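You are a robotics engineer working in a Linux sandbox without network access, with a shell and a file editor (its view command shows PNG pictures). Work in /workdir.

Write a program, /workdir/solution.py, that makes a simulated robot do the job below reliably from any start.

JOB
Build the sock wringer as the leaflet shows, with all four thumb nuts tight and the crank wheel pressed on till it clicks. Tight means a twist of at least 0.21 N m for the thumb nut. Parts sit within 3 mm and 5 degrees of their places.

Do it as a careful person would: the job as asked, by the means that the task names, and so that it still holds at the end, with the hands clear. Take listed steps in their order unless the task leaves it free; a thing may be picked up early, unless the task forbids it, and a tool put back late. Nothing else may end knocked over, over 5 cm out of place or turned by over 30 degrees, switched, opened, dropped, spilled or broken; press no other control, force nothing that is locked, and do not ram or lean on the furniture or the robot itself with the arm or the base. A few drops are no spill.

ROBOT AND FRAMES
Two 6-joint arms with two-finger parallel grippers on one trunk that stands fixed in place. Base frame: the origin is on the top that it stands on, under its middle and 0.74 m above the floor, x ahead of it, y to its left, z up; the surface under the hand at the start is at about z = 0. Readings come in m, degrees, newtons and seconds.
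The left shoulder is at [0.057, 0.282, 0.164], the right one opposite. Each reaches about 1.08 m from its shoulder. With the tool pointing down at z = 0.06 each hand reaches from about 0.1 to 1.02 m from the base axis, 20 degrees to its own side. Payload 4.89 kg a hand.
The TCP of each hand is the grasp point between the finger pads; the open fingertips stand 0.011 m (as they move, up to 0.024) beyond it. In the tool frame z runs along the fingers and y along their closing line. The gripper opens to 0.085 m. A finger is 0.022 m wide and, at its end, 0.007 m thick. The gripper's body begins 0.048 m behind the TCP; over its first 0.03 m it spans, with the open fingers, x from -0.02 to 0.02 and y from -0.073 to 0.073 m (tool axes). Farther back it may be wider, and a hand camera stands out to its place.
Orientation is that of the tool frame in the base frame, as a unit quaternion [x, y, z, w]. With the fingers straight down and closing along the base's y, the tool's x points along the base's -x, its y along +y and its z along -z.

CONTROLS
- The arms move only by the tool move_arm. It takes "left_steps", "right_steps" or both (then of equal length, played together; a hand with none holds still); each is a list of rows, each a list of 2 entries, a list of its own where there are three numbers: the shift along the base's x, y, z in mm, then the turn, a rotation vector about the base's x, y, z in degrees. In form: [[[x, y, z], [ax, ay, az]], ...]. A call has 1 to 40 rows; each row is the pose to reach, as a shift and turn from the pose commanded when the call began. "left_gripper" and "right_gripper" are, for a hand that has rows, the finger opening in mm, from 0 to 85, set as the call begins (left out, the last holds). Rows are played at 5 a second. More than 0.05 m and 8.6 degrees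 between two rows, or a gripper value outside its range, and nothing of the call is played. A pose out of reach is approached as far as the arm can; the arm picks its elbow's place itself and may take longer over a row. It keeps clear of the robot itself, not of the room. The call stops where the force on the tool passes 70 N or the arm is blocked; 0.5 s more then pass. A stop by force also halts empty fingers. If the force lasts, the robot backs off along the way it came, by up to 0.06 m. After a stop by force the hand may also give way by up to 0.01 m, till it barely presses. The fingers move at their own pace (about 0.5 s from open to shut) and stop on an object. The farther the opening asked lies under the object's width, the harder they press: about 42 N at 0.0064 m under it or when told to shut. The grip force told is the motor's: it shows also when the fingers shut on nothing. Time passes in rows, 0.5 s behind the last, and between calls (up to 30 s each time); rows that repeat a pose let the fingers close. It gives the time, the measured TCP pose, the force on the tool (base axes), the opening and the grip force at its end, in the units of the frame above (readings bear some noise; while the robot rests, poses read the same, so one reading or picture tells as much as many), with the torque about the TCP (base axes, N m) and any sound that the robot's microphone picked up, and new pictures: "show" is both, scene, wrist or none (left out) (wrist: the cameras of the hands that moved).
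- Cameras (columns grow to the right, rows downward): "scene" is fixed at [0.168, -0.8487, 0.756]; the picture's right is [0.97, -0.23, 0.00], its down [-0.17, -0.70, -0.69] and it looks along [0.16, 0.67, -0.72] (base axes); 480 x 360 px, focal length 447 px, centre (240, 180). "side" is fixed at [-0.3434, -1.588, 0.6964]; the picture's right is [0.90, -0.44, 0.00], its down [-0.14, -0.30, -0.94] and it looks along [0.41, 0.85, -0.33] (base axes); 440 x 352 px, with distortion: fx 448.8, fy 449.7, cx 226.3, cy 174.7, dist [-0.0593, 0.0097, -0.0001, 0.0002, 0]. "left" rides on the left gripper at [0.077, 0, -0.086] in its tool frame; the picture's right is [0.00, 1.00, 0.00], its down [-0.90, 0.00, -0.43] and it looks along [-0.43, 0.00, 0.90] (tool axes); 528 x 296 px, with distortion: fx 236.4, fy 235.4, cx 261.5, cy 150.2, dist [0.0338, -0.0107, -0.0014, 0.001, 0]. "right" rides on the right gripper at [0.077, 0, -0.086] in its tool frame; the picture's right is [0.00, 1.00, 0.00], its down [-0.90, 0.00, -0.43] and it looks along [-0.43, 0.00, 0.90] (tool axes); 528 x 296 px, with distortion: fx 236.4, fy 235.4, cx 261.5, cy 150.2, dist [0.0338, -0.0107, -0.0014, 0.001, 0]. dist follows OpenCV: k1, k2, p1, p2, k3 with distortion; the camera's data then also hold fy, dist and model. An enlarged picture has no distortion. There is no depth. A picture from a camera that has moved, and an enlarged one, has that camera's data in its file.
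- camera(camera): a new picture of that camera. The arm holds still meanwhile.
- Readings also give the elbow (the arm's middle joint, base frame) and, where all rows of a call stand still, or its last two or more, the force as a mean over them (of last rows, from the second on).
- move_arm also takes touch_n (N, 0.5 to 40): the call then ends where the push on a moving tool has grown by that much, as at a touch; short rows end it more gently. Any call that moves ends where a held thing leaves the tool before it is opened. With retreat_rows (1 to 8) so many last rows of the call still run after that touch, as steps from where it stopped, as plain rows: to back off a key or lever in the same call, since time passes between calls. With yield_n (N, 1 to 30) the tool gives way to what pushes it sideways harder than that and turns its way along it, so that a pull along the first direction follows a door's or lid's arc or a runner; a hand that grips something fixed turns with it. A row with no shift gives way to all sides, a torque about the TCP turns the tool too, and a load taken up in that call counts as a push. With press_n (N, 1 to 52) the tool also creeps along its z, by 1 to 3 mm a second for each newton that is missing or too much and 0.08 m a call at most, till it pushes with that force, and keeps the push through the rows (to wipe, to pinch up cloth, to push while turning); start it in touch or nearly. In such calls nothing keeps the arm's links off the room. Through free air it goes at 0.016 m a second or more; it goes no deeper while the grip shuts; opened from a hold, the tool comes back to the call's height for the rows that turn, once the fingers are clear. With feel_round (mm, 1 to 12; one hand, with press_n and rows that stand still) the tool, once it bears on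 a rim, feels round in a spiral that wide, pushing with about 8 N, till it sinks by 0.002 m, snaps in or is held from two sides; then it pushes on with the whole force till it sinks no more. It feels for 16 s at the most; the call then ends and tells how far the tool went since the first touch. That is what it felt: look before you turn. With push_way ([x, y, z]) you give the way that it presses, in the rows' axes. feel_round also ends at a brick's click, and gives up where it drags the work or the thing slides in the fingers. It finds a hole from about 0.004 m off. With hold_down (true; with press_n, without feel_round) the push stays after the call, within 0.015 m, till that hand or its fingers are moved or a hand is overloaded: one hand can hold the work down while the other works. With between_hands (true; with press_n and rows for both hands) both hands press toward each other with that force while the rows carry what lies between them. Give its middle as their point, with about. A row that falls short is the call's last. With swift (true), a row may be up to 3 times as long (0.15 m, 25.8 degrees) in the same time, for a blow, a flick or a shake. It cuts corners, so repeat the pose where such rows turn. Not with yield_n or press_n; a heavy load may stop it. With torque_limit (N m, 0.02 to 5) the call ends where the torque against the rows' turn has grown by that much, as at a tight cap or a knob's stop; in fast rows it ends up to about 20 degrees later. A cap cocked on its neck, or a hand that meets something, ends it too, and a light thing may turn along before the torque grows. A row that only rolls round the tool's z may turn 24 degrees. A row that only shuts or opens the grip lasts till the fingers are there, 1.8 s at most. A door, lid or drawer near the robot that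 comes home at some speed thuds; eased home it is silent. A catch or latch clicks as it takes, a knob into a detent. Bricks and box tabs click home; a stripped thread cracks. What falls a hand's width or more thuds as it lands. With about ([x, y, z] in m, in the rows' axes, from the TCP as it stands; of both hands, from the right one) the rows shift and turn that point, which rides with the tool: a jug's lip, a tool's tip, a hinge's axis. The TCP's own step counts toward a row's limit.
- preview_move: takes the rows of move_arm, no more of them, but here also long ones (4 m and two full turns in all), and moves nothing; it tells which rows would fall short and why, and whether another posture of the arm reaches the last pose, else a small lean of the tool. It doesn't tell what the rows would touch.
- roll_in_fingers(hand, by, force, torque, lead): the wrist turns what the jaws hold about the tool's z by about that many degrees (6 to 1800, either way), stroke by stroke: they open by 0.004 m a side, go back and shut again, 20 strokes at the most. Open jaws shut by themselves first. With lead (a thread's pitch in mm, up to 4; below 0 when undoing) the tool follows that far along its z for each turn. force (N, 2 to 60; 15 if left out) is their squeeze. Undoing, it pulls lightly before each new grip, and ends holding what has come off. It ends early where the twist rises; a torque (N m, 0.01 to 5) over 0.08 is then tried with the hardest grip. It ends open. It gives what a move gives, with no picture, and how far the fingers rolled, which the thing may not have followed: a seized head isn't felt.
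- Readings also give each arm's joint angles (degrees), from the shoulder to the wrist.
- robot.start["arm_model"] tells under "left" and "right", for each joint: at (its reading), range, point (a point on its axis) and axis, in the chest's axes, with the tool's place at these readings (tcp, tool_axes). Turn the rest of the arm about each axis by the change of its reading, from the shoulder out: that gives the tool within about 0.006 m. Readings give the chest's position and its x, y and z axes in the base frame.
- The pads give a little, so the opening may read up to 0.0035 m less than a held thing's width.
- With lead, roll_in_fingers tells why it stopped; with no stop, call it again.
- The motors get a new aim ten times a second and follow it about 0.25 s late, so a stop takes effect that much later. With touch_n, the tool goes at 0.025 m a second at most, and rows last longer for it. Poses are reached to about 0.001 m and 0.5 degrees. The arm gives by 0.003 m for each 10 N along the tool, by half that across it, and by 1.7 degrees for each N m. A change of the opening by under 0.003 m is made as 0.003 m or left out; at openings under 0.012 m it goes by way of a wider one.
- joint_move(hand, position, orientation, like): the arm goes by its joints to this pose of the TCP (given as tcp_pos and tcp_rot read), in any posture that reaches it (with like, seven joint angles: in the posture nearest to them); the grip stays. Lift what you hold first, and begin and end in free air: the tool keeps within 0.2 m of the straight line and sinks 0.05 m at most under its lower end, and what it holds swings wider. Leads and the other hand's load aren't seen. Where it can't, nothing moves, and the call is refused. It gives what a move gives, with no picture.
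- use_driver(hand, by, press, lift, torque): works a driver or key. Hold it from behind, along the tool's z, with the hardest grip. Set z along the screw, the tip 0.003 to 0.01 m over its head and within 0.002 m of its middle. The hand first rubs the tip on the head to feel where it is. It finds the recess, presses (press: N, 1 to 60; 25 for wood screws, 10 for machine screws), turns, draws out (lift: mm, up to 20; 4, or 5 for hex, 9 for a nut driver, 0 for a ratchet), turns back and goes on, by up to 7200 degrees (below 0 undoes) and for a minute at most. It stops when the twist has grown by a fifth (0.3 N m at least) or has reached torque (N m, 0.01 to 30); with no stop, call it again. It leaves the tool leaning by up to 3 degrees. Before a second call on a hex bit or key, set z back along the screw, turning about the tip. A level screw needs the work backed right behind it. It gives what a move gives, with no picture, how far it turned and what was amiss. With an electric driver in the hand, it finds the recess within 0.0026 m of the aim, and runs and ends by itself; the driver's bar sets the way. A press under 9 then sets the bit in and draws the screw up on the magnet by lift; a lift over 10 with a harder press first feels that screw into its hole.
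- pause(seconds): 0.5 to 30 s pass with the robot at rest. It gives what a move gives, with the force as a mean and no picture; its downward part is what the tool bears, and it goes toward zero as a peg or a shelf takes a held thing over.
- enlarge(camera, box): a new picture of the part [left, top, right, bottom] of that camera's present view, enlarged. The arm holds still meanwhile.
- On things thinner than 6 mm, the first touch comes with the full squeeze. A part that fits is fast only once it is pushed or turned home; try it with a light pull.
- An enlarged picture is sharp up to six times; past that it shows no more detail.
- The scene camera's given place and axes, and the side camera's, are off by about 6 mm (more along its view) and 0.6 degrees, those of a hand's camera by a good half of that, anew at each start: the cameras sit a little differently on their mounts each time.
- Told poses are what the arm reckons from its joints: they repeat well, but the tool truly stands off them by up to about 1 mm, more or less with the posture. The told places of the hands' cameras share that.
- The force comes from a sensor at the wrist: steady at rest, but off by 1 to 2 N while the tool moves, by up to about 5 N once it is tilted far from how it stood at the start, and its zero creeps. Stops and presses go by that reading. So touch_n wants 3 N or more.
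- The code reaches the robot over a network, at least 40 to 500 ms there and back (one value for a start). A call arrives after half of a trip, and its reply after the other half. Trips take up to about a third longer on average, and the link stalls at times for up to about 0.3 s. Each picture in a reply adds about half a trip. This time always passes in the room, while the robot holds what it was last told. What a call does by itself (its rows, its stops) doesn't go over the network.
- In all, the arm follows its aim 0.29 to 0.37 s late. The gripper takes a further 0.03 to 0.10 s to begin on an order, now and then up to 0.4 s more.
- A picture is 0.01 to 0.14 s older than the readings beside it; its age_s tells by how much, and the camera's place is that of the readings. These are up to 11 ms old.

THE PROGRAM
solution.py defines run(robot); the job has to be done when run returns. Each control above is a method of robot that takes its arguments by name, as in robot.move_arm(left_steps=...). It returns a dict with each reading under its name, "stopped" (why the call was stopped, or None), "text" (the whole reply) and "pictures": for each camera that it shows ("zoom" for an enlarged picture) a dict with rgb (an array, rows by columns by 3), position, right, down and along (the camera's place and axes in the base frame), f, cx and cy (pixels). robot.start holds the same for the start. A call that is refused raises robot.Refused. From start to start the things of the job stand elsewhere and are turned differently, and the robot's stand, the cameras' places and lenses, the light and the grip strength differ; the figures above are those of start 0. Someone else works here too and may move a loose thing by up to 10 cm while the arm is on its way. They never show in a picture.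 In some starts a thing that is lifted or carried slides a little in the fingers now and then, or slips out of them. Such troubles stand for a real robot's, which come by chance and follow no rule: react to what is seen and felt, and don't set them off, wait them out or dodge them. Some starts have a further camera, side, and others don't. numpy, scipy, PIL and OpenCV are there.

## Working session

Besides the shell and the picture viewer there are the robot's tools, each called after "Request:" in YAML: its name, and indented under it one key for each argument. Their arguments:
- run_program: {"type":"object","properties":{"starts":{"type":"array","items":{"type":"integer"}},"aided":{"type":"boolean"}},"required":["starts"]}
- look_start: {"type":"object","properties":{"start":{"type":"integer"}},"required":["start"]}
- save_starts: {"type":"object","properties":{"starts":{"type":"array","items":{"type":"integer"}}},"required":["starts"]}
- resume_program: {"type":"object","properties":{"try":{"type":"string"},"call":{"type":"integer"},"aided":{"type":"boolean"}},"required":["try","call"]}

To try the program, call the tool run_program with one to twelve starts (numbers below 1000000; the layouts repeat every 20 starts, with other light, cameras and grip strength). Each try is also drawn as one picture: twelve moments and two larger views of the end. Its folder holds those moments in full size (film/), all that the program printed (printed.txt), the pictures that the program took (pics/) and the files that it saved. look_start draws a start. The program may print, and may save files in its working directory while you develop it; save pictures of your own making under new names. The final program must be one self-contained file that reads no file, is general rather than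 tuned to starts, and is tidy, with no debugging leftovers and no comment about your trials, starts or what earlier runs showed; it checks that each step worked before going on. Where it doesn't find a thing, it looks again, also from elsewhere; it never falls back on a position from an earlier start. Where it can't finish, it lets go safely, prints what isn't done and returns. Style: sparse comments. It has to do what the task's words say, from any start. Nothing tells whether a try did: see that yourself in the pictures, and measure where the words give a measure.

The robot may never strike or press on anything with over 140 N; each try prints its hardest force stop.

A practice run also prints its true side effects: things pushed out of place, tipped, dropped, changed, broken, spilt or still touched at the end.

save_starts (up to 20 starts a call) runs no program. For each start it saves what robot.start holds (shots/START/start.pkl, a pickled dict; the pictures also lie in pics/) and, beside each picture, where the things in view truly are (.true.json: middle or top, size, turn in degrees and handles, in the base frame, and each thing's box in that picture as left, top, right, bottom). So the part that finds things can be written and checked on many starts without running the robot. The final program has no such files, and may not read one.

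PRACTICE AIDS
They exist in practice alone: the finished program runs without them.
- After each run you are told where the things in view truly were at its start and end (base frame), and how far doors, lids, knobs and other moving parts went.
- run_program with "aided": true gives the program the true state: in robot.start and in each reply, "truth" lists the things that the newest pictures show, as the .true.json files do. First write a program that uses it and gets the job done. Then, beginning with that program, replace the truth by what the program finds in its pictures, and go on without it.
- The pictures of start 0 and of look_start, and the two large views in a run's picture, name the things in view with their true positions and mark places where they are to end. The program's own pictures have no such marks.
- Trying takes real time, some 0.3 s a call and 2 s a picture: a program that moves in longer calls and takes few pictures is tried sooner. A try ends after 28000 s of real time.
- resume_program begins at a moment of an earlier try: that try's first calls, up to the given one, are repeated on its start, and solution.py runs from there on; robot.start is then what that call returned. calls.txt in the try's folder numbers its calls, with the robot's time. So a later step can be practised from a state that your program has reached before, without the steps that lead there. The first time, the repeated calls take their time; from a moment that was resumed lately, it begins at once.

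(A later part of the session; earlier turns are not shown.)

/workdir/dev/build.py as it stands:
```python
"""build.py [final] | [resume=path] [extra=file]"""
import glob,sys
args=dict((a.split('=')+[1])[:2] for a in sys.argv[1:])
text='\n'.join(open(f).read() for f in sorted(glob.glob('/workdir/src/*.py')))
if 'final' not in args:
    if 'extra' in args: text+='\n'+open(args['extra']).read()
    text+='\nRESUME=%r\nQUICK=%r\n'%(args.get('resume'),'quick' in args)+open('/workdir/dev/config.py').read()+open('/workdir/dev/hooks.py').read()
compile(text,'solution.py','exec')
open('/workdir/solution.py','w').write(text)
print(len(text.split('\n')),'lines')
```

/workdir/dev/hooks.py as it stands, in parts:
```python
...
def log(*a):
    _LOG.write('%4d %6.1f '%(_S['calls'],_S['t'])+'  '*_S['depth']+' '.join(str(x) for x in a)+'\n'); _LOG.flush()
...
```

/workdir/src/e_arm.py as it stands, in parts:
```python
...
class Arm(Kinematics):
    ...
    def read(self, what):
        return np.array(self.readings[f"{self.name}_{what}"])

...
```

```bash
cd /workdir && for r in runs/030* runs/034*; do echo $r $(stat -c %y $r/start.pkl | cut -c12-19) $(stat -c %y $r/log.txt | cut -c12-19) $(tail -1 $r/printed.txt) pics $(ls $r/pics | wc -l); done; head -5 runs/034_start67/calls.txt; python3 - <<'EOF'
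import os,glob,pickle,re
r='/workdir/runs/034_start67'
L=[(int(l.split()[0]),float(l.split()[1])) for l in open(r+'/log.txt') if '== checkpoint' in l]
c=open(r+'/calls.txt').read().split('\n')
prev=None
for n,t in L:
    m=os.path.getmtime(r+'/cp%04d.pkl'%n)
    if prev: print(n,'sim %.0f real %.0f calls %d pics %d'%(t-prev[1],m-prev[2],n-prev[0],sum('enlarge' in x for x in c[prev[0]:n])))
    prev=(n,t,m)
EOF
```

```text
runs/030_start41 10:06:44 11:05:55 calls 980 sim 1486 real 3551 cpu 205 pics 810
runs/030_start42 10:07:28 10:42:52 calls 696 sim 1023 real 2124 cpu 146 pics 644
runs/030_start44 10:06:39 10:39:35 calls 650 sim 900 real 1977 cpu 138 pics 594
runs/030_start46 10:07:26 11:04:15 calls 786 sim 1393 real 3409 cpu 164 pics 634
runs/030_start49 10:07:17 10:20:42 calls 177 sim 270 real 804 cpu 223 pics 248
runs/030_start53 10:06:44 11:03:47 calls 833 sim 1533 real 3423 cpu 181 pics 718
runs/030_start55 10:07:27 10:42:20 calls 708 sim 915 real 2094 cpu 173 pics 676
runs/030_start57 10:06:43 10:41:12 calls 604 sim 920 real 2069 cpu 123 pics 566
runs/034_start60 14:21:04 16:13:52 calls 2124 sim 2989 real 6768 cpu 607 pics 2300
runs/034_start63 14:21:04 16:03:26 calls 1492 sim 2901 real 6142 cpu 522 pics 1352
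runs/034_start65 14:21:04 15:47:55 calls 1382 sim 2156 real 5211 cpu 477 pics 1328
runs/034_start67 14:21:02 15:41:04 calls 988 sim 1888 real 4801 cpu 262 pics 882
1 1.7 s move_arm
2 2.9 s pause
3 3.0 s enlarge
4 3.2 s enlarge
5 5.9 s move_arm
105 sim 50 real 70 calls 48 pics 26
157 sim 58 real 87 calls 52 pics 28
215 sim 84 real 140 calls 58 pics 24
249 sim 52 real 104 calls 34 pics 13
282 sim 52 real 115 calls 33 pics 13
328 sim 69 real 123 calls 46 pics 20
362 sim 52 real 95 calls 34 pics 13
394 sim 47 real 100 calls 32 pics 13
440 sim 66 real 104 calls 46 pics 20
469 sim 50 real 84 calls 29 pics 9
493 sim 42 real 67 calls 24 pics 7
522 sim 49 real 100 calls 29 pics 9
570 sim 59 real 92 calls 48 pics 24
599 sim 50 real 125 calls 29 pics 10
633 sim 42 real 88 calls 34 pics 16
666 sim 51 real 83 calls 33 pics 13
701 sim 57 real 139 calls 35 pics 13
740 sim 56 real 120 calls 39 pics 16
772 sim 220 real 973 calls 32 pics 7
821 sim 66 real 110 calls 49 pics 24
852 sim 213 real 654 calls 31 pics 7
886 sim 215 real 714 calls 34 pics 8
920 sim 35 real 54 calls 34 pics 22
954 sim 35 real 57 calls 34 pics 22
988 sim 35 real 53 calls 34 pics 22
```

```bash
cd /workdir && ls && wc -l src/*.py && python3 dev/build.py && wc -l solution.py && python3 -c "import ast;ast.parse(open('solution.py').read())" && cat dev/config.py && ls runs | tail -8
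```

```text
data
dev
dump.py
pics
runs
shots
solution.py
src
src_bak_030
start0
   122 src/a_geometry.py
   327 src/b_shapes.py
   219 src/c_fit.py
   253 src/d_find.py
   294 src/e_arm.py
   363 src/f_plan.py
   297 src/g_bench.py
   466 src/h_job.py
  2341 total
2524 lines
2523 solution.py
TRACE_IN=['advance','approach','take','put','tighten','search','slip_on','press_crank','recover','put_back','verify','examine','hunt']
TRACE_OUT=['choose','inspect','crank_effort']
CHECKPOINTS=['advance','press_crank','finish']
FINAL_LOOK=True
MAXREP,MAXERR=4,14
FULL=[42]
030_start49
030_start53
030_start55
030_start57
034_start60
034_start63
034_start65
034_start67
```

```bash
cd /workdir && cat src/h_job.py
```

```text
# ---------------------------------------------------------------- the job

def seats(places, z, R=np.eye(4)):
    return [placed(R, np.array([x, y, z]) * MM) for x, y in places]


def crank_seat(outward):
    """The crank's place, handle down, on the shaft end that points this way."""
    return frame(np.cross(outward, -EZ), outward, (113 * outward + 83 * EZ) * MM)


ENDS = [(-STUD_X, 0), (STUD_X, 0)]
STUDS = [(-STUD_X, -STUD_Y), (STUD_X, STUD_Y), (-STUD_X, STUD_Y), (STUD_X, -STUD_Y)]
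ACROSS, ALONG = turn(EZ, 90), turn(EY, 90)
STEPS = [("drip tray", "tray", seats([(0, 0)], 21)),
         ("lower blocks", "block", seats(ENDS, 34.5, ACROSS)),
         ("lower roller", "lower roller", seats([(0, 0)], 46, ALONG)),
         ("upper blocks", "block", seats(ENDS, 71.5, ACROSS)),
         ("drive roller", "drive roller", seats([(0, 0)], 83, ALONG)),
         ("keeper plates", "plate", seats(ENDS, 95, ACROSS)),
         ("springs", "spring", seats(STUDS, 108)),
         ("top bridge", "bridge", seats([(0, 0)], 121)),
         ("thumb nuts", "nut", seats(STUDS, 133.5)),
         ("crank wheel", "crank", [crank_seat(EX), crank_seat(-EX)])]
# Parts that no stud guides: how high over its seat each gets a last look, and how far it may be off (mm).
UNGUIDED = {"tray": (9, 2.0), "lower roller": (28, 1.2), "drive roller": (28, 1.2)}
THREADED = ("block", "plate", "spring", "bridge")
# How a part may be put down on its way to standing upright; from a slant it tips the rest of the way.
STANCES = {"block": [turn(axis, degrees) for axis in (EX, EY) for degrees in (90, -90)],
           "plate": [turn(EX, 90)], "spring": [turn(EY, 90)],
           "nut": [turn(EY, degrees) @ turn(EZ, spin) for degrees in (105, 60) for spin in range(0, 360, 30)],
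           "crank": [turn(EY, degrees) @ turn(EZ, spin) for degrees in (50, 70) for spin in range(0, 360, 45)]}
LEANS = {"lower roller": 40, "drive roller": 40, "nut": 31, "crank": 62}
SQUEEZE = {"tray": 3, "spring": 5.5}
NUT_TORQUE, PLAY = 0.3, 2.5 * MM


def density(part):
    """Pixels to the millimetre for a close view; a finer one would show the nut's knurls and no rim."""
    return 3.0 if part.name == "nut" else float(np.clip(0.16 / part.shape.reach, 2.4, 6))


class Job(Bench):
    """Takes the parts one by one and fits them."""

    spot, pressed_on = np.array([0.35, 0, 0]), False

    def vacant(self, name, places):
        seated = [t for t in self.things if t.seat is not None]
        if name == "crank":
            shafts = [t.seat[:3, 2] for t in seated if t.name == "drive roller"]
            places = [seat for seat in places if all(seat[:3, 2] @ shaft > 0 for shaft in shafts)]
        return [seat for seat in places if all(distance(seat, t.seat) > 0.005 for t in seated)]

    @property
    def clicked(self):
        return any("click" in sound or "snap" in sound for sound in self.sounds)

    def undone(self):
        return [step for step in STEPS if self.vacant(*step[1:])] + [("crank's click", None, [])] * (not self.pressed_on)

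    # -------------------------------------------------------- choosing

    def goals(self, name, places):
        options = [(seat, 0.0) for seat in self.vacant(name, places)]
        if name == "drive roller":
            ways = [places[0], places[0] @ turn(EY, 180)]
            efforts = [min(20.0, self.crank_effort(seat[:3, 2])) for seat in ways]
            options = [(seat, effort - min(efforts)) for seat, effort in zip(ways, efforts)]
        goals = []
        for seat, cost in options:
            way, rise, lean = -EZ, ABOVE - apply(seat, SHAPES[name].cloud)[:, 2].min(), LEANS.get(name, 16)
            if name == "crank":
                way, rise = -(self.base.pose @ seat)[:3, 2], 0.03
            goals += [Target(self.base.pose @ seat @ same, way, rise, seat @ same, cost, lean) for same in likenesses(name)]
        return goals

    def crank_effort(self, outward):
        """How hard it will be to press the crank onto the finished wringer from this side."""
        things = [t for t in self.things if not t.loose]
        things += [Thing(name, self.base.pose @ seat) for _, name, places in STEPS[:-1] for seat in places]
        seat = crank_seat(outward)
        crank = Thing("crank", self.base.pose @ seat)
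        planner, target = Planner(self.arms.values(), crank, things, []), Target(crank.pose, -crank.pose[:3, 2], 0.03, seat)
        usable = [g for g in grasps("crank") if tilt(g.pose) < 62 and tilt(crank.pose @ g.pose) < 47]
        return planner.pressing()[0] + min(planner.putting(arm, crank.pose @ g.pose, g.width, target)[0] + tilt(g.pose) / 30
                                           + 3 * (arm.side > 0) for arm in self.arms.values() for g in usable[::2])

    def stagings(self, part, stances, upright):
        """Targets on free spots, from where the part is taken anew."""
        targets = []
        for (rank, spot), stance in itertools.product(enumerate(self.spots(part)), stances):
            no_gain = angle(stance[2, :3], part.pose[2, :3]) < 25
            if upright or not no_gain or np.linalg.norm(spot - part.pose[:3, 3]) > 0.05:
                for yaw in range(0, 360, 30):
                    T = resting(part.shape, turn(EZ, yaw) @ stance, *spot[:2], self.ground(*spot[:2]))
                    cost = 2.5 + 0.15 * rank + 3 * no_gain * part.setbacks.count("moved")
                    targets.append(Target(T, -EZ, 0.05, cost=cost, onward=upright * (1 if no_gain else 0.3)))
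        return targets

    def choose(self, parts, goals):
        """The part that is easiest to bring to one of the goals, with its first move."""
        name, options = parts[0].name, []
        planners = [Planner(self.arms.values(), part, self.things, goals) for part in parts]
        if self.on_stud(name, parts[0].pose):
            below = [replace(goal, lean=1) for goal in goals if distance(goal.pose, parts[0].pose) < 0.025]
            return parts[0], planners[0].transfer(parts[0].pose, below)
        uprights = [ALONG] if "roller" in name else [same for same in likenesses(name) if same[0, 0] > 0.99]
        for stances, good_enough in ((None, 3.5), (uprights, np.inf), (STANCES.get(name, []), np.inf)):
            for planner in planners:
                targets = goals if stances is None else self.stagings(planner.part, stances, stances is uprights)
                options.append((planner.part, planner.transfer(planner.part.pose, targets)))
            options = [option for option in options if option[1]]
            if any(move.cost < good_enough for _, move in options):
                break
        return min(options, key=lambda option: option[1].cost, default=(None, None))

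    # -------------------------------------------------------- taking

    def approach(self, part, move, goals):
        """Brings a hand over a part and makes sure of its pose. Gives the move that suits it then."""
        arm, views = move.arm, []
        self.park(arm.other)
        grasp = part.pose @ move.grasp.pose
        over = placed(aligning(grasp[:3, 2], -EZ) @ grasp, grasp[:3, 3] + max(0.13, move.lift + 0.03) * EZ)
        for T in sorted([over @ shift(y=side * 0.08) for side in (1, -1)], key=lambda T: distance(T, arm.pose)):
            if not views:
                with suppress(Blocked):
                    self.travel(arm, T, move.opening, [grasp])
                    views.append(arm.look(part.corners(0.008), density(part)))
        for _ in range(4):
            grasp = part.pose @ move.grasp.pose
            self.travel(arm, grasp @ shift(z=-HOVER), move.opening, [grasp])
            if self.over_base(part):
                self.sight_base([arm.look(self.base.corners(0.005), 2.4)])
            views.append(arm.look(part.corners(0.008), density(part)))
            if not self.inspect(part, views):
                self.things.remove(part)
                raise Failure(f"the {part.name} is not where it was")
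            for _ in range(10):
                _, move = self.choose([part], goals)
                if move is None or move.arm is not arm:
                    return None
                grasp = part.pose @ move.grasp.pose
                if twist(grasp, arm.pose) > 40 or arm.reaches(grasp):
                    break
                part.refused.append((arm, grasp))
            if distance(grasp @ shift(z=-HOVER), arm.pose) < 0.03 and twist(grasp, arm.pose) < 16:
                return move
        return None

    def take(self, part, move):
        arm, grasp, width = move.arm, part.pose @ move.grasp.pose, move.grasp.width
        arm.go(grasp @ shift(z=-HOVER), move.opening)
        arm.align(grasp @ shift(z=-0.045))
        if arm.probe(0.045 * grasp[:3, 2], 7, 4 * MM):
            if distance(arm.pose, grasp) > 2 * MM:
                arm.withdraw(move.opening, 0.08)
                raise Failure(f"the hand met something on its way to the {part.name}")
            arm.go(arm.pose @ shift(z=-0.7 * MM))
        arm.grip(width - SQUEEZE.get(part.name, 8) * MM)
        if abs(arm.opening - width + MM) > 3.5 * MM:
            arm.withdraw(move.opening)
            raise Failure(f"the {part.name} was not gripped")
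        arm.held, arm.hold, arm.taken = part, inv(arm.pose) @ part.pose, (arm.aim, move)

    def lift(self, move):
        arm, lifted = move.arm, moved(move.arm.aim, LIFT * EZ)
        if move.lift <= LIFT and not self.over_base(arm.held):
            arm.follow([lifted, lifted @ shift(z=-0.045)], speed=0.4)
        elif arm.probe(move.lift * EZ, 12, 3 * MM):
            raise Failure(f"the {arm.held.name} is stuck")

    def check_hold(self, arm):
        """Measures how the part sits in the fingers, for it may have slid."""
        part, tool = arm.held, arm.pose
        view = arm.look(part.corners(0.01), 1.5 * density(part))
        if not arm.holding:
            raise Failure(f"the {part.name} slipped out of the fingers")
        best = fit(part.shape, part.pose, [view], (), (1.2, 0.7, 0.5), stiffness((0.3, 0.3, 0.15), (0.2, 0.5, 0.2), tool))
        least = best.support + 0.1
        for down, degrees in itertools.product((0, 0.004, 0.008), (0, -7, 7)):
            start = nudged(part.pose, np.r_[-down * EZ, np.radians(degrees) * tool[:3, 1]])
            slid = fit(part.shape, start, [view], prior=stiffness((1.5, 0.3, 4), (0.3, 6, 0.3), tool))
            if slid.support > least:
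                best, least = slid, slid.support
        if best.support < 0.15 or distance(best.pose, part.pose) > 0.008 or twist(best.pose, part.pose) > 12:
            raise Failure(f"the {part.name} has slid too far in the fingers")
        part.pose, arm.hold = best.pose, inv(tool) @ best.pose

    # -------------------------------------------------------- putting

    def aim_at(self, arm, target, short):
        """Measures the hold and the base, and lines the part up `short` metres before its target."""
        self.check_hold(arm)
        if target.final:
            self.sight_base([arm.look(self.base.corners(0.005), 2.4)])
            target.pose = self.base.pose @ target.seat
        arm.align(moved(target.pose @ inv(arm.hold), -short * target.way))

    @staticmethod
    def left_to_go(arm, target):
        return float((target.pose - arm.held.pose)[:3, 3] @ target.way)

    def put(self, move):
        """Carries the held part to its target and lets go of it there."""
        arm, part, target = move.arm, move.arm.held, move.target
        seat_it = {"nut": self.perch, "crank": self.slip_on}.get(part.name, self.thread)
        if part.name in UNGUIDED or not target.final:
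            seat_it = self.lay
        T = target.pose @ inv(arm.hold)
        self.travel(arm, moved(T, -target.rise * target.way), then=[T])
        for _ in range(3):
            self.aim_at(arm, target, target.rise)
            if seat_it(move):
                break
            arm.go(moved(arm.aim, (self.left_to_go(arm, target) - target.rise) * target.way), speed=0.3)
        else:
            raise Failure(f"the {part.name} did not go into its place")
        part.refused.clear()
        if self.on_stud(part.name, part.pose):
            part.pose = shift(*part.pose[:3, 3])
            return self.tighten(move) if tilt(arm.pose) < 4 else arm.withdraw(move.release)
        arm.withdraw(move.release)
        part.pose, part.seat = levelled(part.name, target.pose), target.seat
        if not target.final:
            part.setbacks.append("moved")
        else:
            view = arm.look(part.corners(0.02), density(part))
            if part.name in UNGUIDED:
                self.sight_base([view])
            self.verify(part, [view])

    def lay(self, move):
        arm, target = move.arm, move.target
        short = UNGUIDED[arm.held.name][0] * MM if target.final else 0.008
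        if not arm.probe((self.left_to_go(arm, target) - short) * target.way, 10, 4 * MM):
            if target.final:
                self.aim_at(arm, target, short)
            arm.probe((short + 0.003) * target.way, 4)
        return self.left_to_go(arm, target) < (2 if target.final else 5) * MM

    def thread(self, move):
        """Lowers a part over its studs, feeling round wherever it catches."""
        arm, target = move.arm, move.target
        for yaw in (0, 0, 0, 0.7, -1.4):
            if yaw:
                arm.go(placed(turn(EZ, yaw) @ arm.aim, arm.aim[:3, 3] + MM * EZ))
            arm.probe((self.left_to_go(arm, target) - (move.drop or -0.003)) * target.way, 5, 3 * MM)
            if self.left_to_go(arm, target) > move.drop + 2.5 * MM:
                on_tips = apply(arm.held.pose, arm.held.shape.cloud)[:, 2].min() > (LEDGE + 4) * MM
                arm.press(target.way, 7, feel_round=4 if on_tips else 2)
            if self.left_to_go(arm, target) <= move.drop + 2.5 * MM:
                return True
        return False

    def perch(self, move):
        """Sets a nut over the tip of its stud, down to the thread."""
        arm, target = move.arm, move.target
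        arm.probe((self.left_to_go(arm, target) - 0.002) * target.way, 4, 1.5 * MM)
        arm.press(target.way, 5, feel_round=3)
        return 3.5 * MM < self.left_to_go(arm, target) < 7.5 * MM and self.on_stud("nut", arm.held.pose)

    def tighten(self, move):
        """Turns a nut down its stud till it is tight. One that jams on the way is undone again."""
        arm, target, part, wide = move.arm, move.target, move.arm.held, move.grasp.width + 2 * MM
        left, axis = self.left_to_go(arm, target), part.pose[:2, 3]
        for _ in range(6):
            degrees, tight = arm.roll(1800, NUT_TORQUE)
            left -= degrees / 360 * MM
            if tight or arm.opening < wide:
                break
            upright = aligning(part.pose[:3, 2], EZ) @ part.pose
            arm.align(placed(upright, (*axis, target.pose[2, 3] + max(left, 0))) @ inv(arm.hold))
        if tight and left > 2.5 * MM:
            for _ in range(4):
                if arm.opening > wide:
                    arm.roll(-1800, 1.5 * NUT_TORQUE)
        arm.withdraw(move.release)
        if not tight or left > 2.5 * MM:
            raise Failure("the nut did not run down its thread")
        part.pose, part.seat = self.base.pose @ target.seat, target.seat

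    def slip_on(self, move):
        """Slides the crank onto the shaft as far as it goes freely."""
        arm, target = move.arm, move.target
        self.sounds.clear()
        for _ in range(3):
            arm.probe((self.left_to_go(arm, target) + 0.004) * target.way, 6, 1.5 * MM)
            if self.left_to_go(arm, target) < 3 * MM:
                return True
            arm.press(target.way, 8, feel_round=4)
        return False

    def steady(self, arm, T):
        """Takes hold of the wringer by the bridge's handle."""
        self.travel(arm, T @ shift(z=-0.06), 0.03, [T])
        arm.engaged = True
        if arm.probe(0.06 * T[:3, 2], 8, 4 * MM) and distance(arm.pose, T) > 0.005:
            raise Failure("the hand met something on its way to the bridge")
        arm.grip(0)

    def press_crank(self):
        """Presses on the wheel's face till it clicks, while the other hand holds the wringer."""
        crank = self.named("crank")[0]
        self.spot = crank.pose[:3, 3]
        _, arm, press, grasp, hold = Planner(self.arms.values(), crank, self.things, []).pressing()
        if arm is None:
            raise Failure("no way to press the crank was found")
        way = -crank.pose[:3, 2]
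        self.steady(arm.other, hold)
        self.travel(arm, moved(press, -0.01 * way) @ shift(z=-0.06), PRESS_OPENING, [press])
        arm.engaged = True
        if arm.probe(0.06 * press[:3, 2], 8, 4 * MM):
            raise Failure("the hand met something on its way to the crank")
        if not arm.probe(0.022 * way, 6):
            self.things.remove(crank)
            raise Failure("the crank is off its shaft")
        arm.press(way, 30)
        for force in (45, 52, 52, 52):
            if not self.clicked and distance(arm.pose, press) < 0.018:
                arm.press(way, force)
        slid = (arm.pose - press)[:3, 3] * (1, 1, 0)
        self.move_base(moved(self.base.pose, slid - PLAY * way))
        arm.go(moved(arm.aim, -0.024 * way), speed=0.15)
        arm.align(moved(press, slid - 0.01 * way))
        if not self.clicked:
            raise Failure("the crank did not click")
        self.centre_roller(arm, moved(grasp, slid), way)
        self.pressed_on = True
        arm.other.withdraw(0.03, 0.06)

    def centre_roller(self, arm, grasp, way):
        """The press has pushed the drive roller to the end of its play: draws it back by the wheel."""
        arm.grip(0.068)
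        if not arm.probe((grasp - arm.aim)[:3, 3], 6, 3 * MM):
            arm.grip(0.05)
            arm.probe(-PLAY * way, 6, 0.6 * MM)
        arm.withdraw(0.068)

    def verify(self, part, views):
        """Checks that a part sits in its seat; if not, it counts as loose again."""
        others = self.others(part)
        fitted = refine(KINDS[part.name], part.pose, views, others, thorough=True)
        off = np.abs((fitted.pose - part.pose)[:3, 3] @ self.base.pose[:3, :3]) / MM
        lean = 90 - abs(90 - angle(fitted.pose[:3, 2], part.pose[:3, 2]))
        slack = 1 + 0.3 * part.setbacks.count("seat")
        if part.name in UNGUIDED:
            wrong = off[0] > UNGUIDED[part.name][1] * slack or off[1] > 2.5 or off[2] > 3 or lean > 2 * slack
        else:
            wrong = off.max() > (12 if part.name == "crank" else 5) * slack
        if wrong and fitted.support > max(0.55, judge(part.shape, part.pose, views, others).support + 0.08):
            part.pose, part.seat = levelled(part.name, fitted.pose), None
            part.setbacks.append("seat")

    # -------------------------------------------------------- setbacks

    def put_back(self, arm):
        """Empties a hand: what it still holds goes back to where it was taken."""
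        part, (origin, move) = arm.held, arm.taken
        if arm.holding and self.on_stud(part.name, part.pose):
            return arm.withdraw(move.opening, 0.07)
        with suppress(Failure):
            if arm.holding and np.linalg.norm((arm.pose - origin)[:2, 3]) > 0.002:
                self.travel(arm, moved(origin, max(move.lift, 0.04) * EZ))
        with suppress(Failure):
            if arm.holding:
                arm.probe((origin[2, 3] - arm.aim[2, 3] - 0.003) * EZ, 5, 3 * MM)
        if not arm.holding:
            self.things.remove(part)
        self.spot = part.pose[:3, 3]
        arm.withdraw(move.opening, 0.07)

    def free_hands(self):
        for arm in self.arms.values():
            with suppress(Failure):
                if arm.engaged:
                    arm.withdraw(max(arm.opening, 0.03), 0.06)
        for arm in self.arms.values():
            with suppress(Failure):
                if arm.held:
                    self.put_back(arm)

    def recover(self):
        """Empties the hands, then looks over the wringer and the spot where something went wrong."""
        self.free_hands()
        with suppress(Failure):
            self.find_base(self.look_over(self.base.pose[:3, 3]))
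        with suppress(Failure):
            self.examine(self.spot)
        with suppress(Failure):
            if self.missing():
                self.update([self.look_over(self.spot)])

    def hunt(self, name):
        """Looks for a part all over the table, and then more closely on the wringer and the boards."""
        self.search([name], STATIONS)
        places = [apply(t.pose, (x, 0, 0)) for t in self.things for x in (0.07, -0.07) if t is self.base or t.name in BOARDS]
        for point in sorted(places, key=lambda point: np.linalg.norm(point - self.spot)):
            with suppress(Failure):
                if name in self.missing():
                    self.examine(point)
        self.search([name], FURTHER)

    def adopt(self, name, places):
        """A part that has slid down its studs by itself counts as fitted."""
        for part, goal in itertools.product(self.named(name), self.goals(name, places)):
            if part.loose and distance(part.pose, goal.pose) < 3.5 * MM and twist(part.pose, goal.pose) < 12:
                part.pose, part.seat = goal.pose, goal.seat
                return True
        return False

    def advance(self, name, places):
        """Takes one part a move further."""
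        if name in self.missing():
            self.hunt(name)
        if name in THREADED and self.adopt(name, places):
            return
        parts, goals = [t for t in self.named(name) if t.loose], self.goals(name, places)
        if not parts:
            raise Stop(f"no {name} was found")
        parts = [t for t in parts if self.on_stud(name, t.pose)] or [t for t in parts if self.over_base(t)] or parts
        part, move = self.choose(parts, goals)
        self.spot = (part or parts[0]).pose[:3, 3]
        if move is None:
            raise Failure(f"no way to take the {name} was found")
        arm = move.arm
        try:
            move = self.approach(part, move, goals)
            if move:
                self.take(part, move)
                if self.on_stud(name, part.pose):
                    return self.tighten(move)
                self.lift(move)
                self.put(move)
        except Blocked:
            part.setbacks.append(arm)
            raise

    def build(self):
        self.survey()
        tries = collections.Counter()
        while self.undone():
            title, name, places = self.undone()[0]
            tries[title] += 1
            if tries[title] > 8 + 5 * len(places):
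                raise Stop(f"the {title} could not be fitted")
            try:
                self.advance(name, places) if name else self.press_crank()
            except Failure:
                self.recover()

    def finish(self):
        self.free_hands()
        for arm in self.arms.values():
            with suppress(Failure):
                self.park(arm)


def run(robot):
    job = Job(robot)
    try:
        job.build()
    except (Failure, Stop) as trouble:
        print(f"Stopped: {trouble}. Not done: {', '.join(step[0] for step in job.undone())}.")
    job.finish()
```

Request:
run_program:
  starts: [68,70,72,74,76,79,62,75,81,85,87,98]

```text
start 68: the simulator could not run this start; take another

start 70: the simulator could not run this start; take another

start 72: the program ran to its end; ended at 2350 s after 892 calls; force stops 0; side effects: none; picture: runs/035_start72/film.png
truly, at the start (base frame, m): wringer base middle [0.342, 0.017, 0.069], turned -92.0 degrees; bearing block middle [0.485, 0.437, 0.026], turned 160.0 degrees; rubber spring middle [0.366, 0.169, 0.011], turned -173.0 degrees; bearing block middle [0.471, 0.338, 0.027], turned 95.0 degrees; rubber spring middle [0.236, 0.439, 0.008], turned 80.0 degrees; bearing block middle [0.445, 0.278, 0.027], turned -90.0 degrees; rubber spring middle [0.344, 0.372, 0.016], turned 151.0 degrees; bearing block middle [0.444, 0.175, 0.026], turned 149.0 degrees; rubber spring middle [0.406, 0.247, 0.016], turned 174.0 degrees; keeper plate middle [0.31, 0.315, 0.013], turned -180.0 degrees; keeper plate middle [0.345, 0.245, 0.013], turned 0.0 degrees; lower roller middle [0.222, -0.275, 0.026], turned 180.0 degrees; drive roller middle [0.29, -0.283, 0.026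], turned 180.0 degrees; top bridge middle [0.378, -0.275, 0.019], turned -90.0 degrees; drip tray middle [0.477, -0.235, 0.013], turned -90.0 degrees; thumb nut middle [0.223, 0.395, 0.016], turned -90.0 degrees
truly, at the end (base frame, m): wringer base middle [0.341, 0.017, 0.069], turned -91.0 degrees; bearing block middle [0.343, 0.097, 0.071], turned 89.0 degrees; rubber spring middle [0.31, -0.062, 0.108], turned -158.0 degrees; bearing block middle [0.339, -0.063, 0.034], turned 89.0 degrees; bearing block middle [0.343, 0.097, 0.034], turned -91.0 degrees; rubber spring middle [0.372, 0.097, 0.108], turned 105.0 degrees; bearing block middle [0.339, -0.064, 0.071], turned 89.0 degrees; rubber spring middle [0.314, 0.098, 0.108], turned 97.0 degrees; keeper plate middle [0.342, 0.097, 0.095], turned 89.0 degrees; keeper plate middle [0.339, -0.063, 0.095], turned -91.0 degrees; lower roller middle [0.341, 0.017, 0.046], turned -1.0 degrees; drive roller middle [0.341, 0.008, 0.083], turned -1.0 degrees; top bridge middle [0.342, 0.017, 0.127], turned -91.0 degrees; drip tray middle [0.34, 0.017, 0.021], turned -91.0 degrees; thumb nut middle [0.372, 0.096, 0.133], turned 48.0 degrees; thumb nut middle [0.31, -0.062, 0.133], turned -116.0 degrees
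calls 892 sim 2349 real 7091 cpu 325

start 74: the simulator could not run this start; take another

start 76: the simulator could not run this start; take another

start 79: the simulator could not run this start; take another

start 62: the simulator could not run this start; take another

start 75: the program ran to its end; ended at 2178 s after 828 calls; force stops 0; side effects: none; picture: runs/035_start75/film.png
truly, at the start (base frame, m): wringer base middle [0.365, -0.114, 0.069], turned -4.0 degrees; bearing block middle [0.45, 0.268, 0.027], turned -178.0 degrees; rubber spring middle [0.388, 0.296, 0.008], turned 175.0 degrees; bearing block middle [0.268, 0.291, 0.025], turned -177.0 degrees; rubber spring middle [0.202, 0.289, 0.008], turned -76.0 degrees; bearing block middle [0.49, 0.164, 0.027], turned 135.0 degrees; rubber spring middle [0.306, 0.126, 0.016], turned -61.0 degrees; bearing block middle [0.474, 0.042, 0.027], turned 150.0 degrees; rubber spring middle [0.313, 0.229, 0.016], turned 96.0 degrees; keeper plate middle [0.405, 0.135, 0.013], turned -156.0 degrees; keeper plate middle [0.345, 0.095, 0.013], turned 0.0 degrees; lower roller middle [0.222, -0.425, 0.026], turned 180.0 degrees; drive roller middle [0.29, -0.433, 0.026], turned 180.0 degrees; top bridge middle [0.378, -0.425, 0.019], turned -90.0 degrees; drip tray middle [0.477, -0.385, 0.013], turned -90.0 degrees; thumb nut middle [0.064, 0.25, 0.008], turned 124.0 degrees
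truly, at the end (base frame, m): wringer base middle [0.367, -0.111, 0.069], turned -2.0 degrees; bearing block middle [0.287, -0.108, 0.034], turned 178.0 degrees; rubber spring middle [0.287, -0.137, 0.108], turned 52.0 degrees; bearing block middle [0.448, -0.114, 0.071], turned 178.0 degrees; bearing block middle [0.287, -0.108, 0.071], turned -2.0 degrees; rubber spring middle [0.449, -0.085, 0.108], turned -69.0 degrees; bearing block middle [0.448, -0.114, 0.034], turned 178.0 degrees; rubber spring middle [0.289, -0.079, 0.108], turned 65.0 degrees; keeper plate middle [0.448, -0.114, 0.095], turned 178.0 degrees; keeper plate middle [0.288, -0.108, 0.095], turned -2.0 degrees; lower roller middle [0.366, -0.111, 0.046], turned 88.0 degrees; drive roller middle [0.359, -0.11, 0.083], turned -92.0 degrees; top bridge middle [0.367, -0.111, 0.127], turned -2.0 degrees; drip tray middle [0.367, -0.111, 0.021], turned -2.0 degrees; thumb nut middle [0.286, -0.137, 0.133], turned -52.0 degrees; thumb nut middle [0.446, -0.143, 0.133], turned -133.0 degrees
calls 828 sim 2178 real 6804 cpu 287

start 81: the simulator could not run this start; take another

start 85: the simulator could not run this start; take another

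start 87: the simulator could not run this start; take another

start 98: the simulator could not run this start; take another
```

```bash
cd /workdir && ls runs | tail -14 && for d in runs/035_*; do echo $d $(ls $d | wc -l) $(wc -l < $d/log.txt 2>/dev/null) ; done; free -m; df -h . | tail -1; nproc
```

```text
034_start63
034_start65
034_start67
035_start62
035_start68
035_start70
035_start72
035_start74
035_start75
035_start76
035_start79
035_start85
035_start87
035_start98
runs/035_start62 6 15
runs/035_start68 6 11
runs/035_start70 6 3
runs/035_start72 37 602
runs/035_start74 6 14
runs/035_start75 36 561
runs/035_start76 6 14
runs/035_start79 6 15
runs/035_start85 6 4
runs/035_start87 6 3
runs/035_start98 6 15
               total        used        free      shared  buff/cache   available
Mem:            3984         363        3603          13         254        3620
Swap:              0           0           0
/dev/vda        252G  6.1G   76G   8% /
2
```

View /workdir/runs/035_start72/film.png

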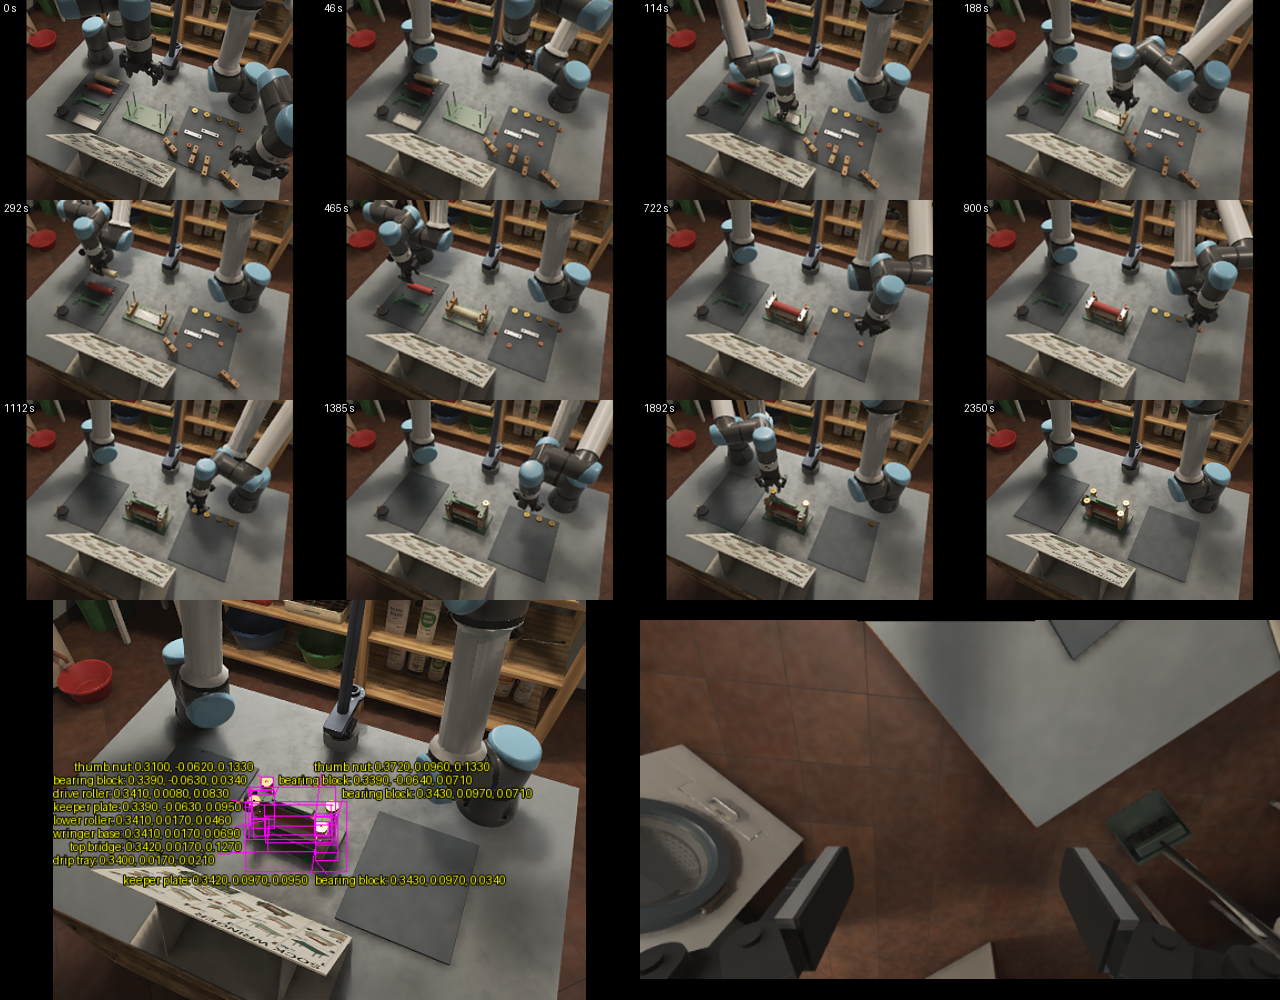

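View /workdir/runs/035_start75/film.png

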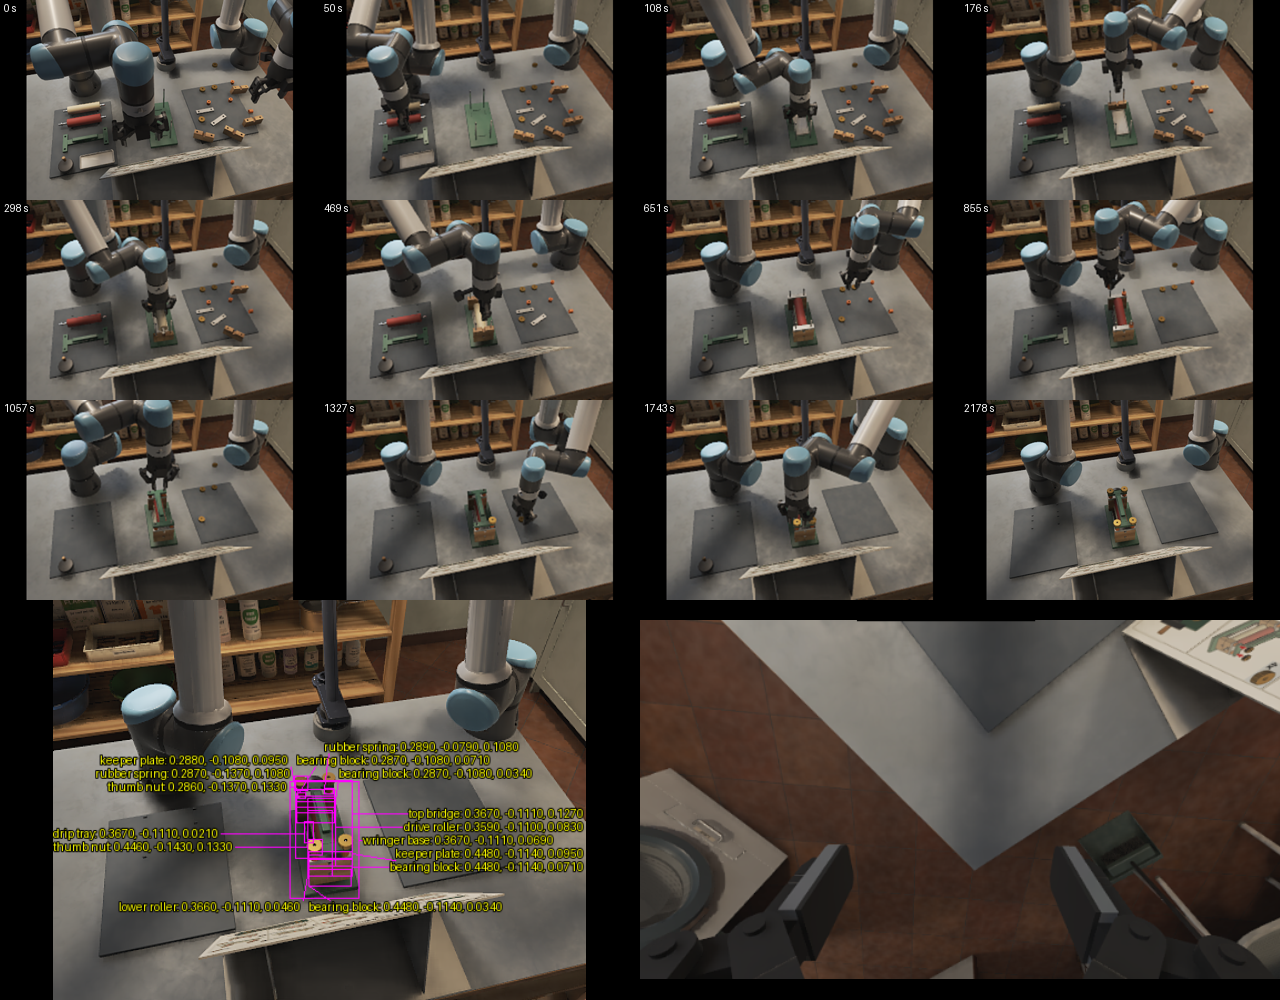

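```bash
cd /workdir && for s in 62 70 85 98; do echo "== $s"; ls runs/035_start$s; tail -3 runs/035_start$s/log.txt | cut -c1-200; cat runs/035_start$s/printed.txt 2>/dev/null| tail -3; done; dmesg 2>/dev/null | tail -20 | cut -c1-200
```

```text
== 62
log.txt
pics
printed.txt
solution.py
start.pkl
v
  48   37.4 detect bridge [4, 5, 6, 7] 3.2s [Fit(0.75/0.92 n457 [ 376.5 -325.1   12.8] ypr[-90.    0.1  -0.4])]
  48   37.4 detect tray [4, 5, 6, 7] 6.3s [Fit(0.77/0.80 n124 [ 507.2 -316.3   12.9] ypr[-10.    0.5   3.5])]
  48   37.4 detect block [4, 5, 6, 7] 11.7s [Fit(0.96/0.92 n96 [444.8 228.3  27.9] ypr[-0.   0.9  0.4]), Fit(0.89/0.93 n142 [421.3 147.7  27.7] ypr[48.5 -0.9  0.2]), Fit(0.84/1.00 n146 [464.2 407.4   
== 70
log.txt
pics
printed.txt
solution.py
start.pkl
v
   4    3.0 pads d[-0.05 -1.96 -0.36] r[0.35 0.08 0.08] 0.93
   8    7.5 pads d[-3.5  -1.95  6.12] r[ 0.37 -0.2  -0.13] 0.88
  48   41.2 detect leaflet [3] 0.3s [Fit(0.63/0.66 n138 [ 600.3 -136.2  129.1] ypr[-0.1 30.   0. ])]
== 85
log.txt
pics
printed.txt
solution.py
start.pkl
v
   8    8.0 pads d[ 1.91 -0.71  0.24] r[0.22 0.2  0.53] 0.89
  48   43.0 detect leaflet [3] 63.5s [Fit(0.61/0.64 n128 [ 600.2 -138.1  129.1] ypr[ 0. 30.  0.])]
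  48   43.0 detect base [4, 5, 6, 7] 3.0s [Fit(0.68/0.76 n633 [ 345.9 -131.3   -0. ] ypr[-90.   0.   0.])]
== 98
log.txt
pics
printed.txt
solution.py
start.pkl
v
  48   42.0 detect bridge [4, 5, 6, 7] 2.9s [Fit(0.75/0.91 n459 [ 378.1 -424.2   11.7] ypr[-90.   0.   0.])]
  48   42.0 detect tray [4, 5, 6, 7] 5.9s [Fit(0.88/0.71 n214 [ 477.7 -384.1   12.4] ypr[-89.9   1.   -7. ])]
  48   42.0 detect block [4, 5, 6, 7] 11.5s [Fit(0.93/0.94 n96 [461.9 181.9  28.2] ypr[-17.1   0.3  -1.4]), Fit(0.92/0.87 n96 [445.3 236.2  27.7] ypr[-0.   0.   0.6]), Fit(0.88/0.94 n169 [429.4  54.5 
```

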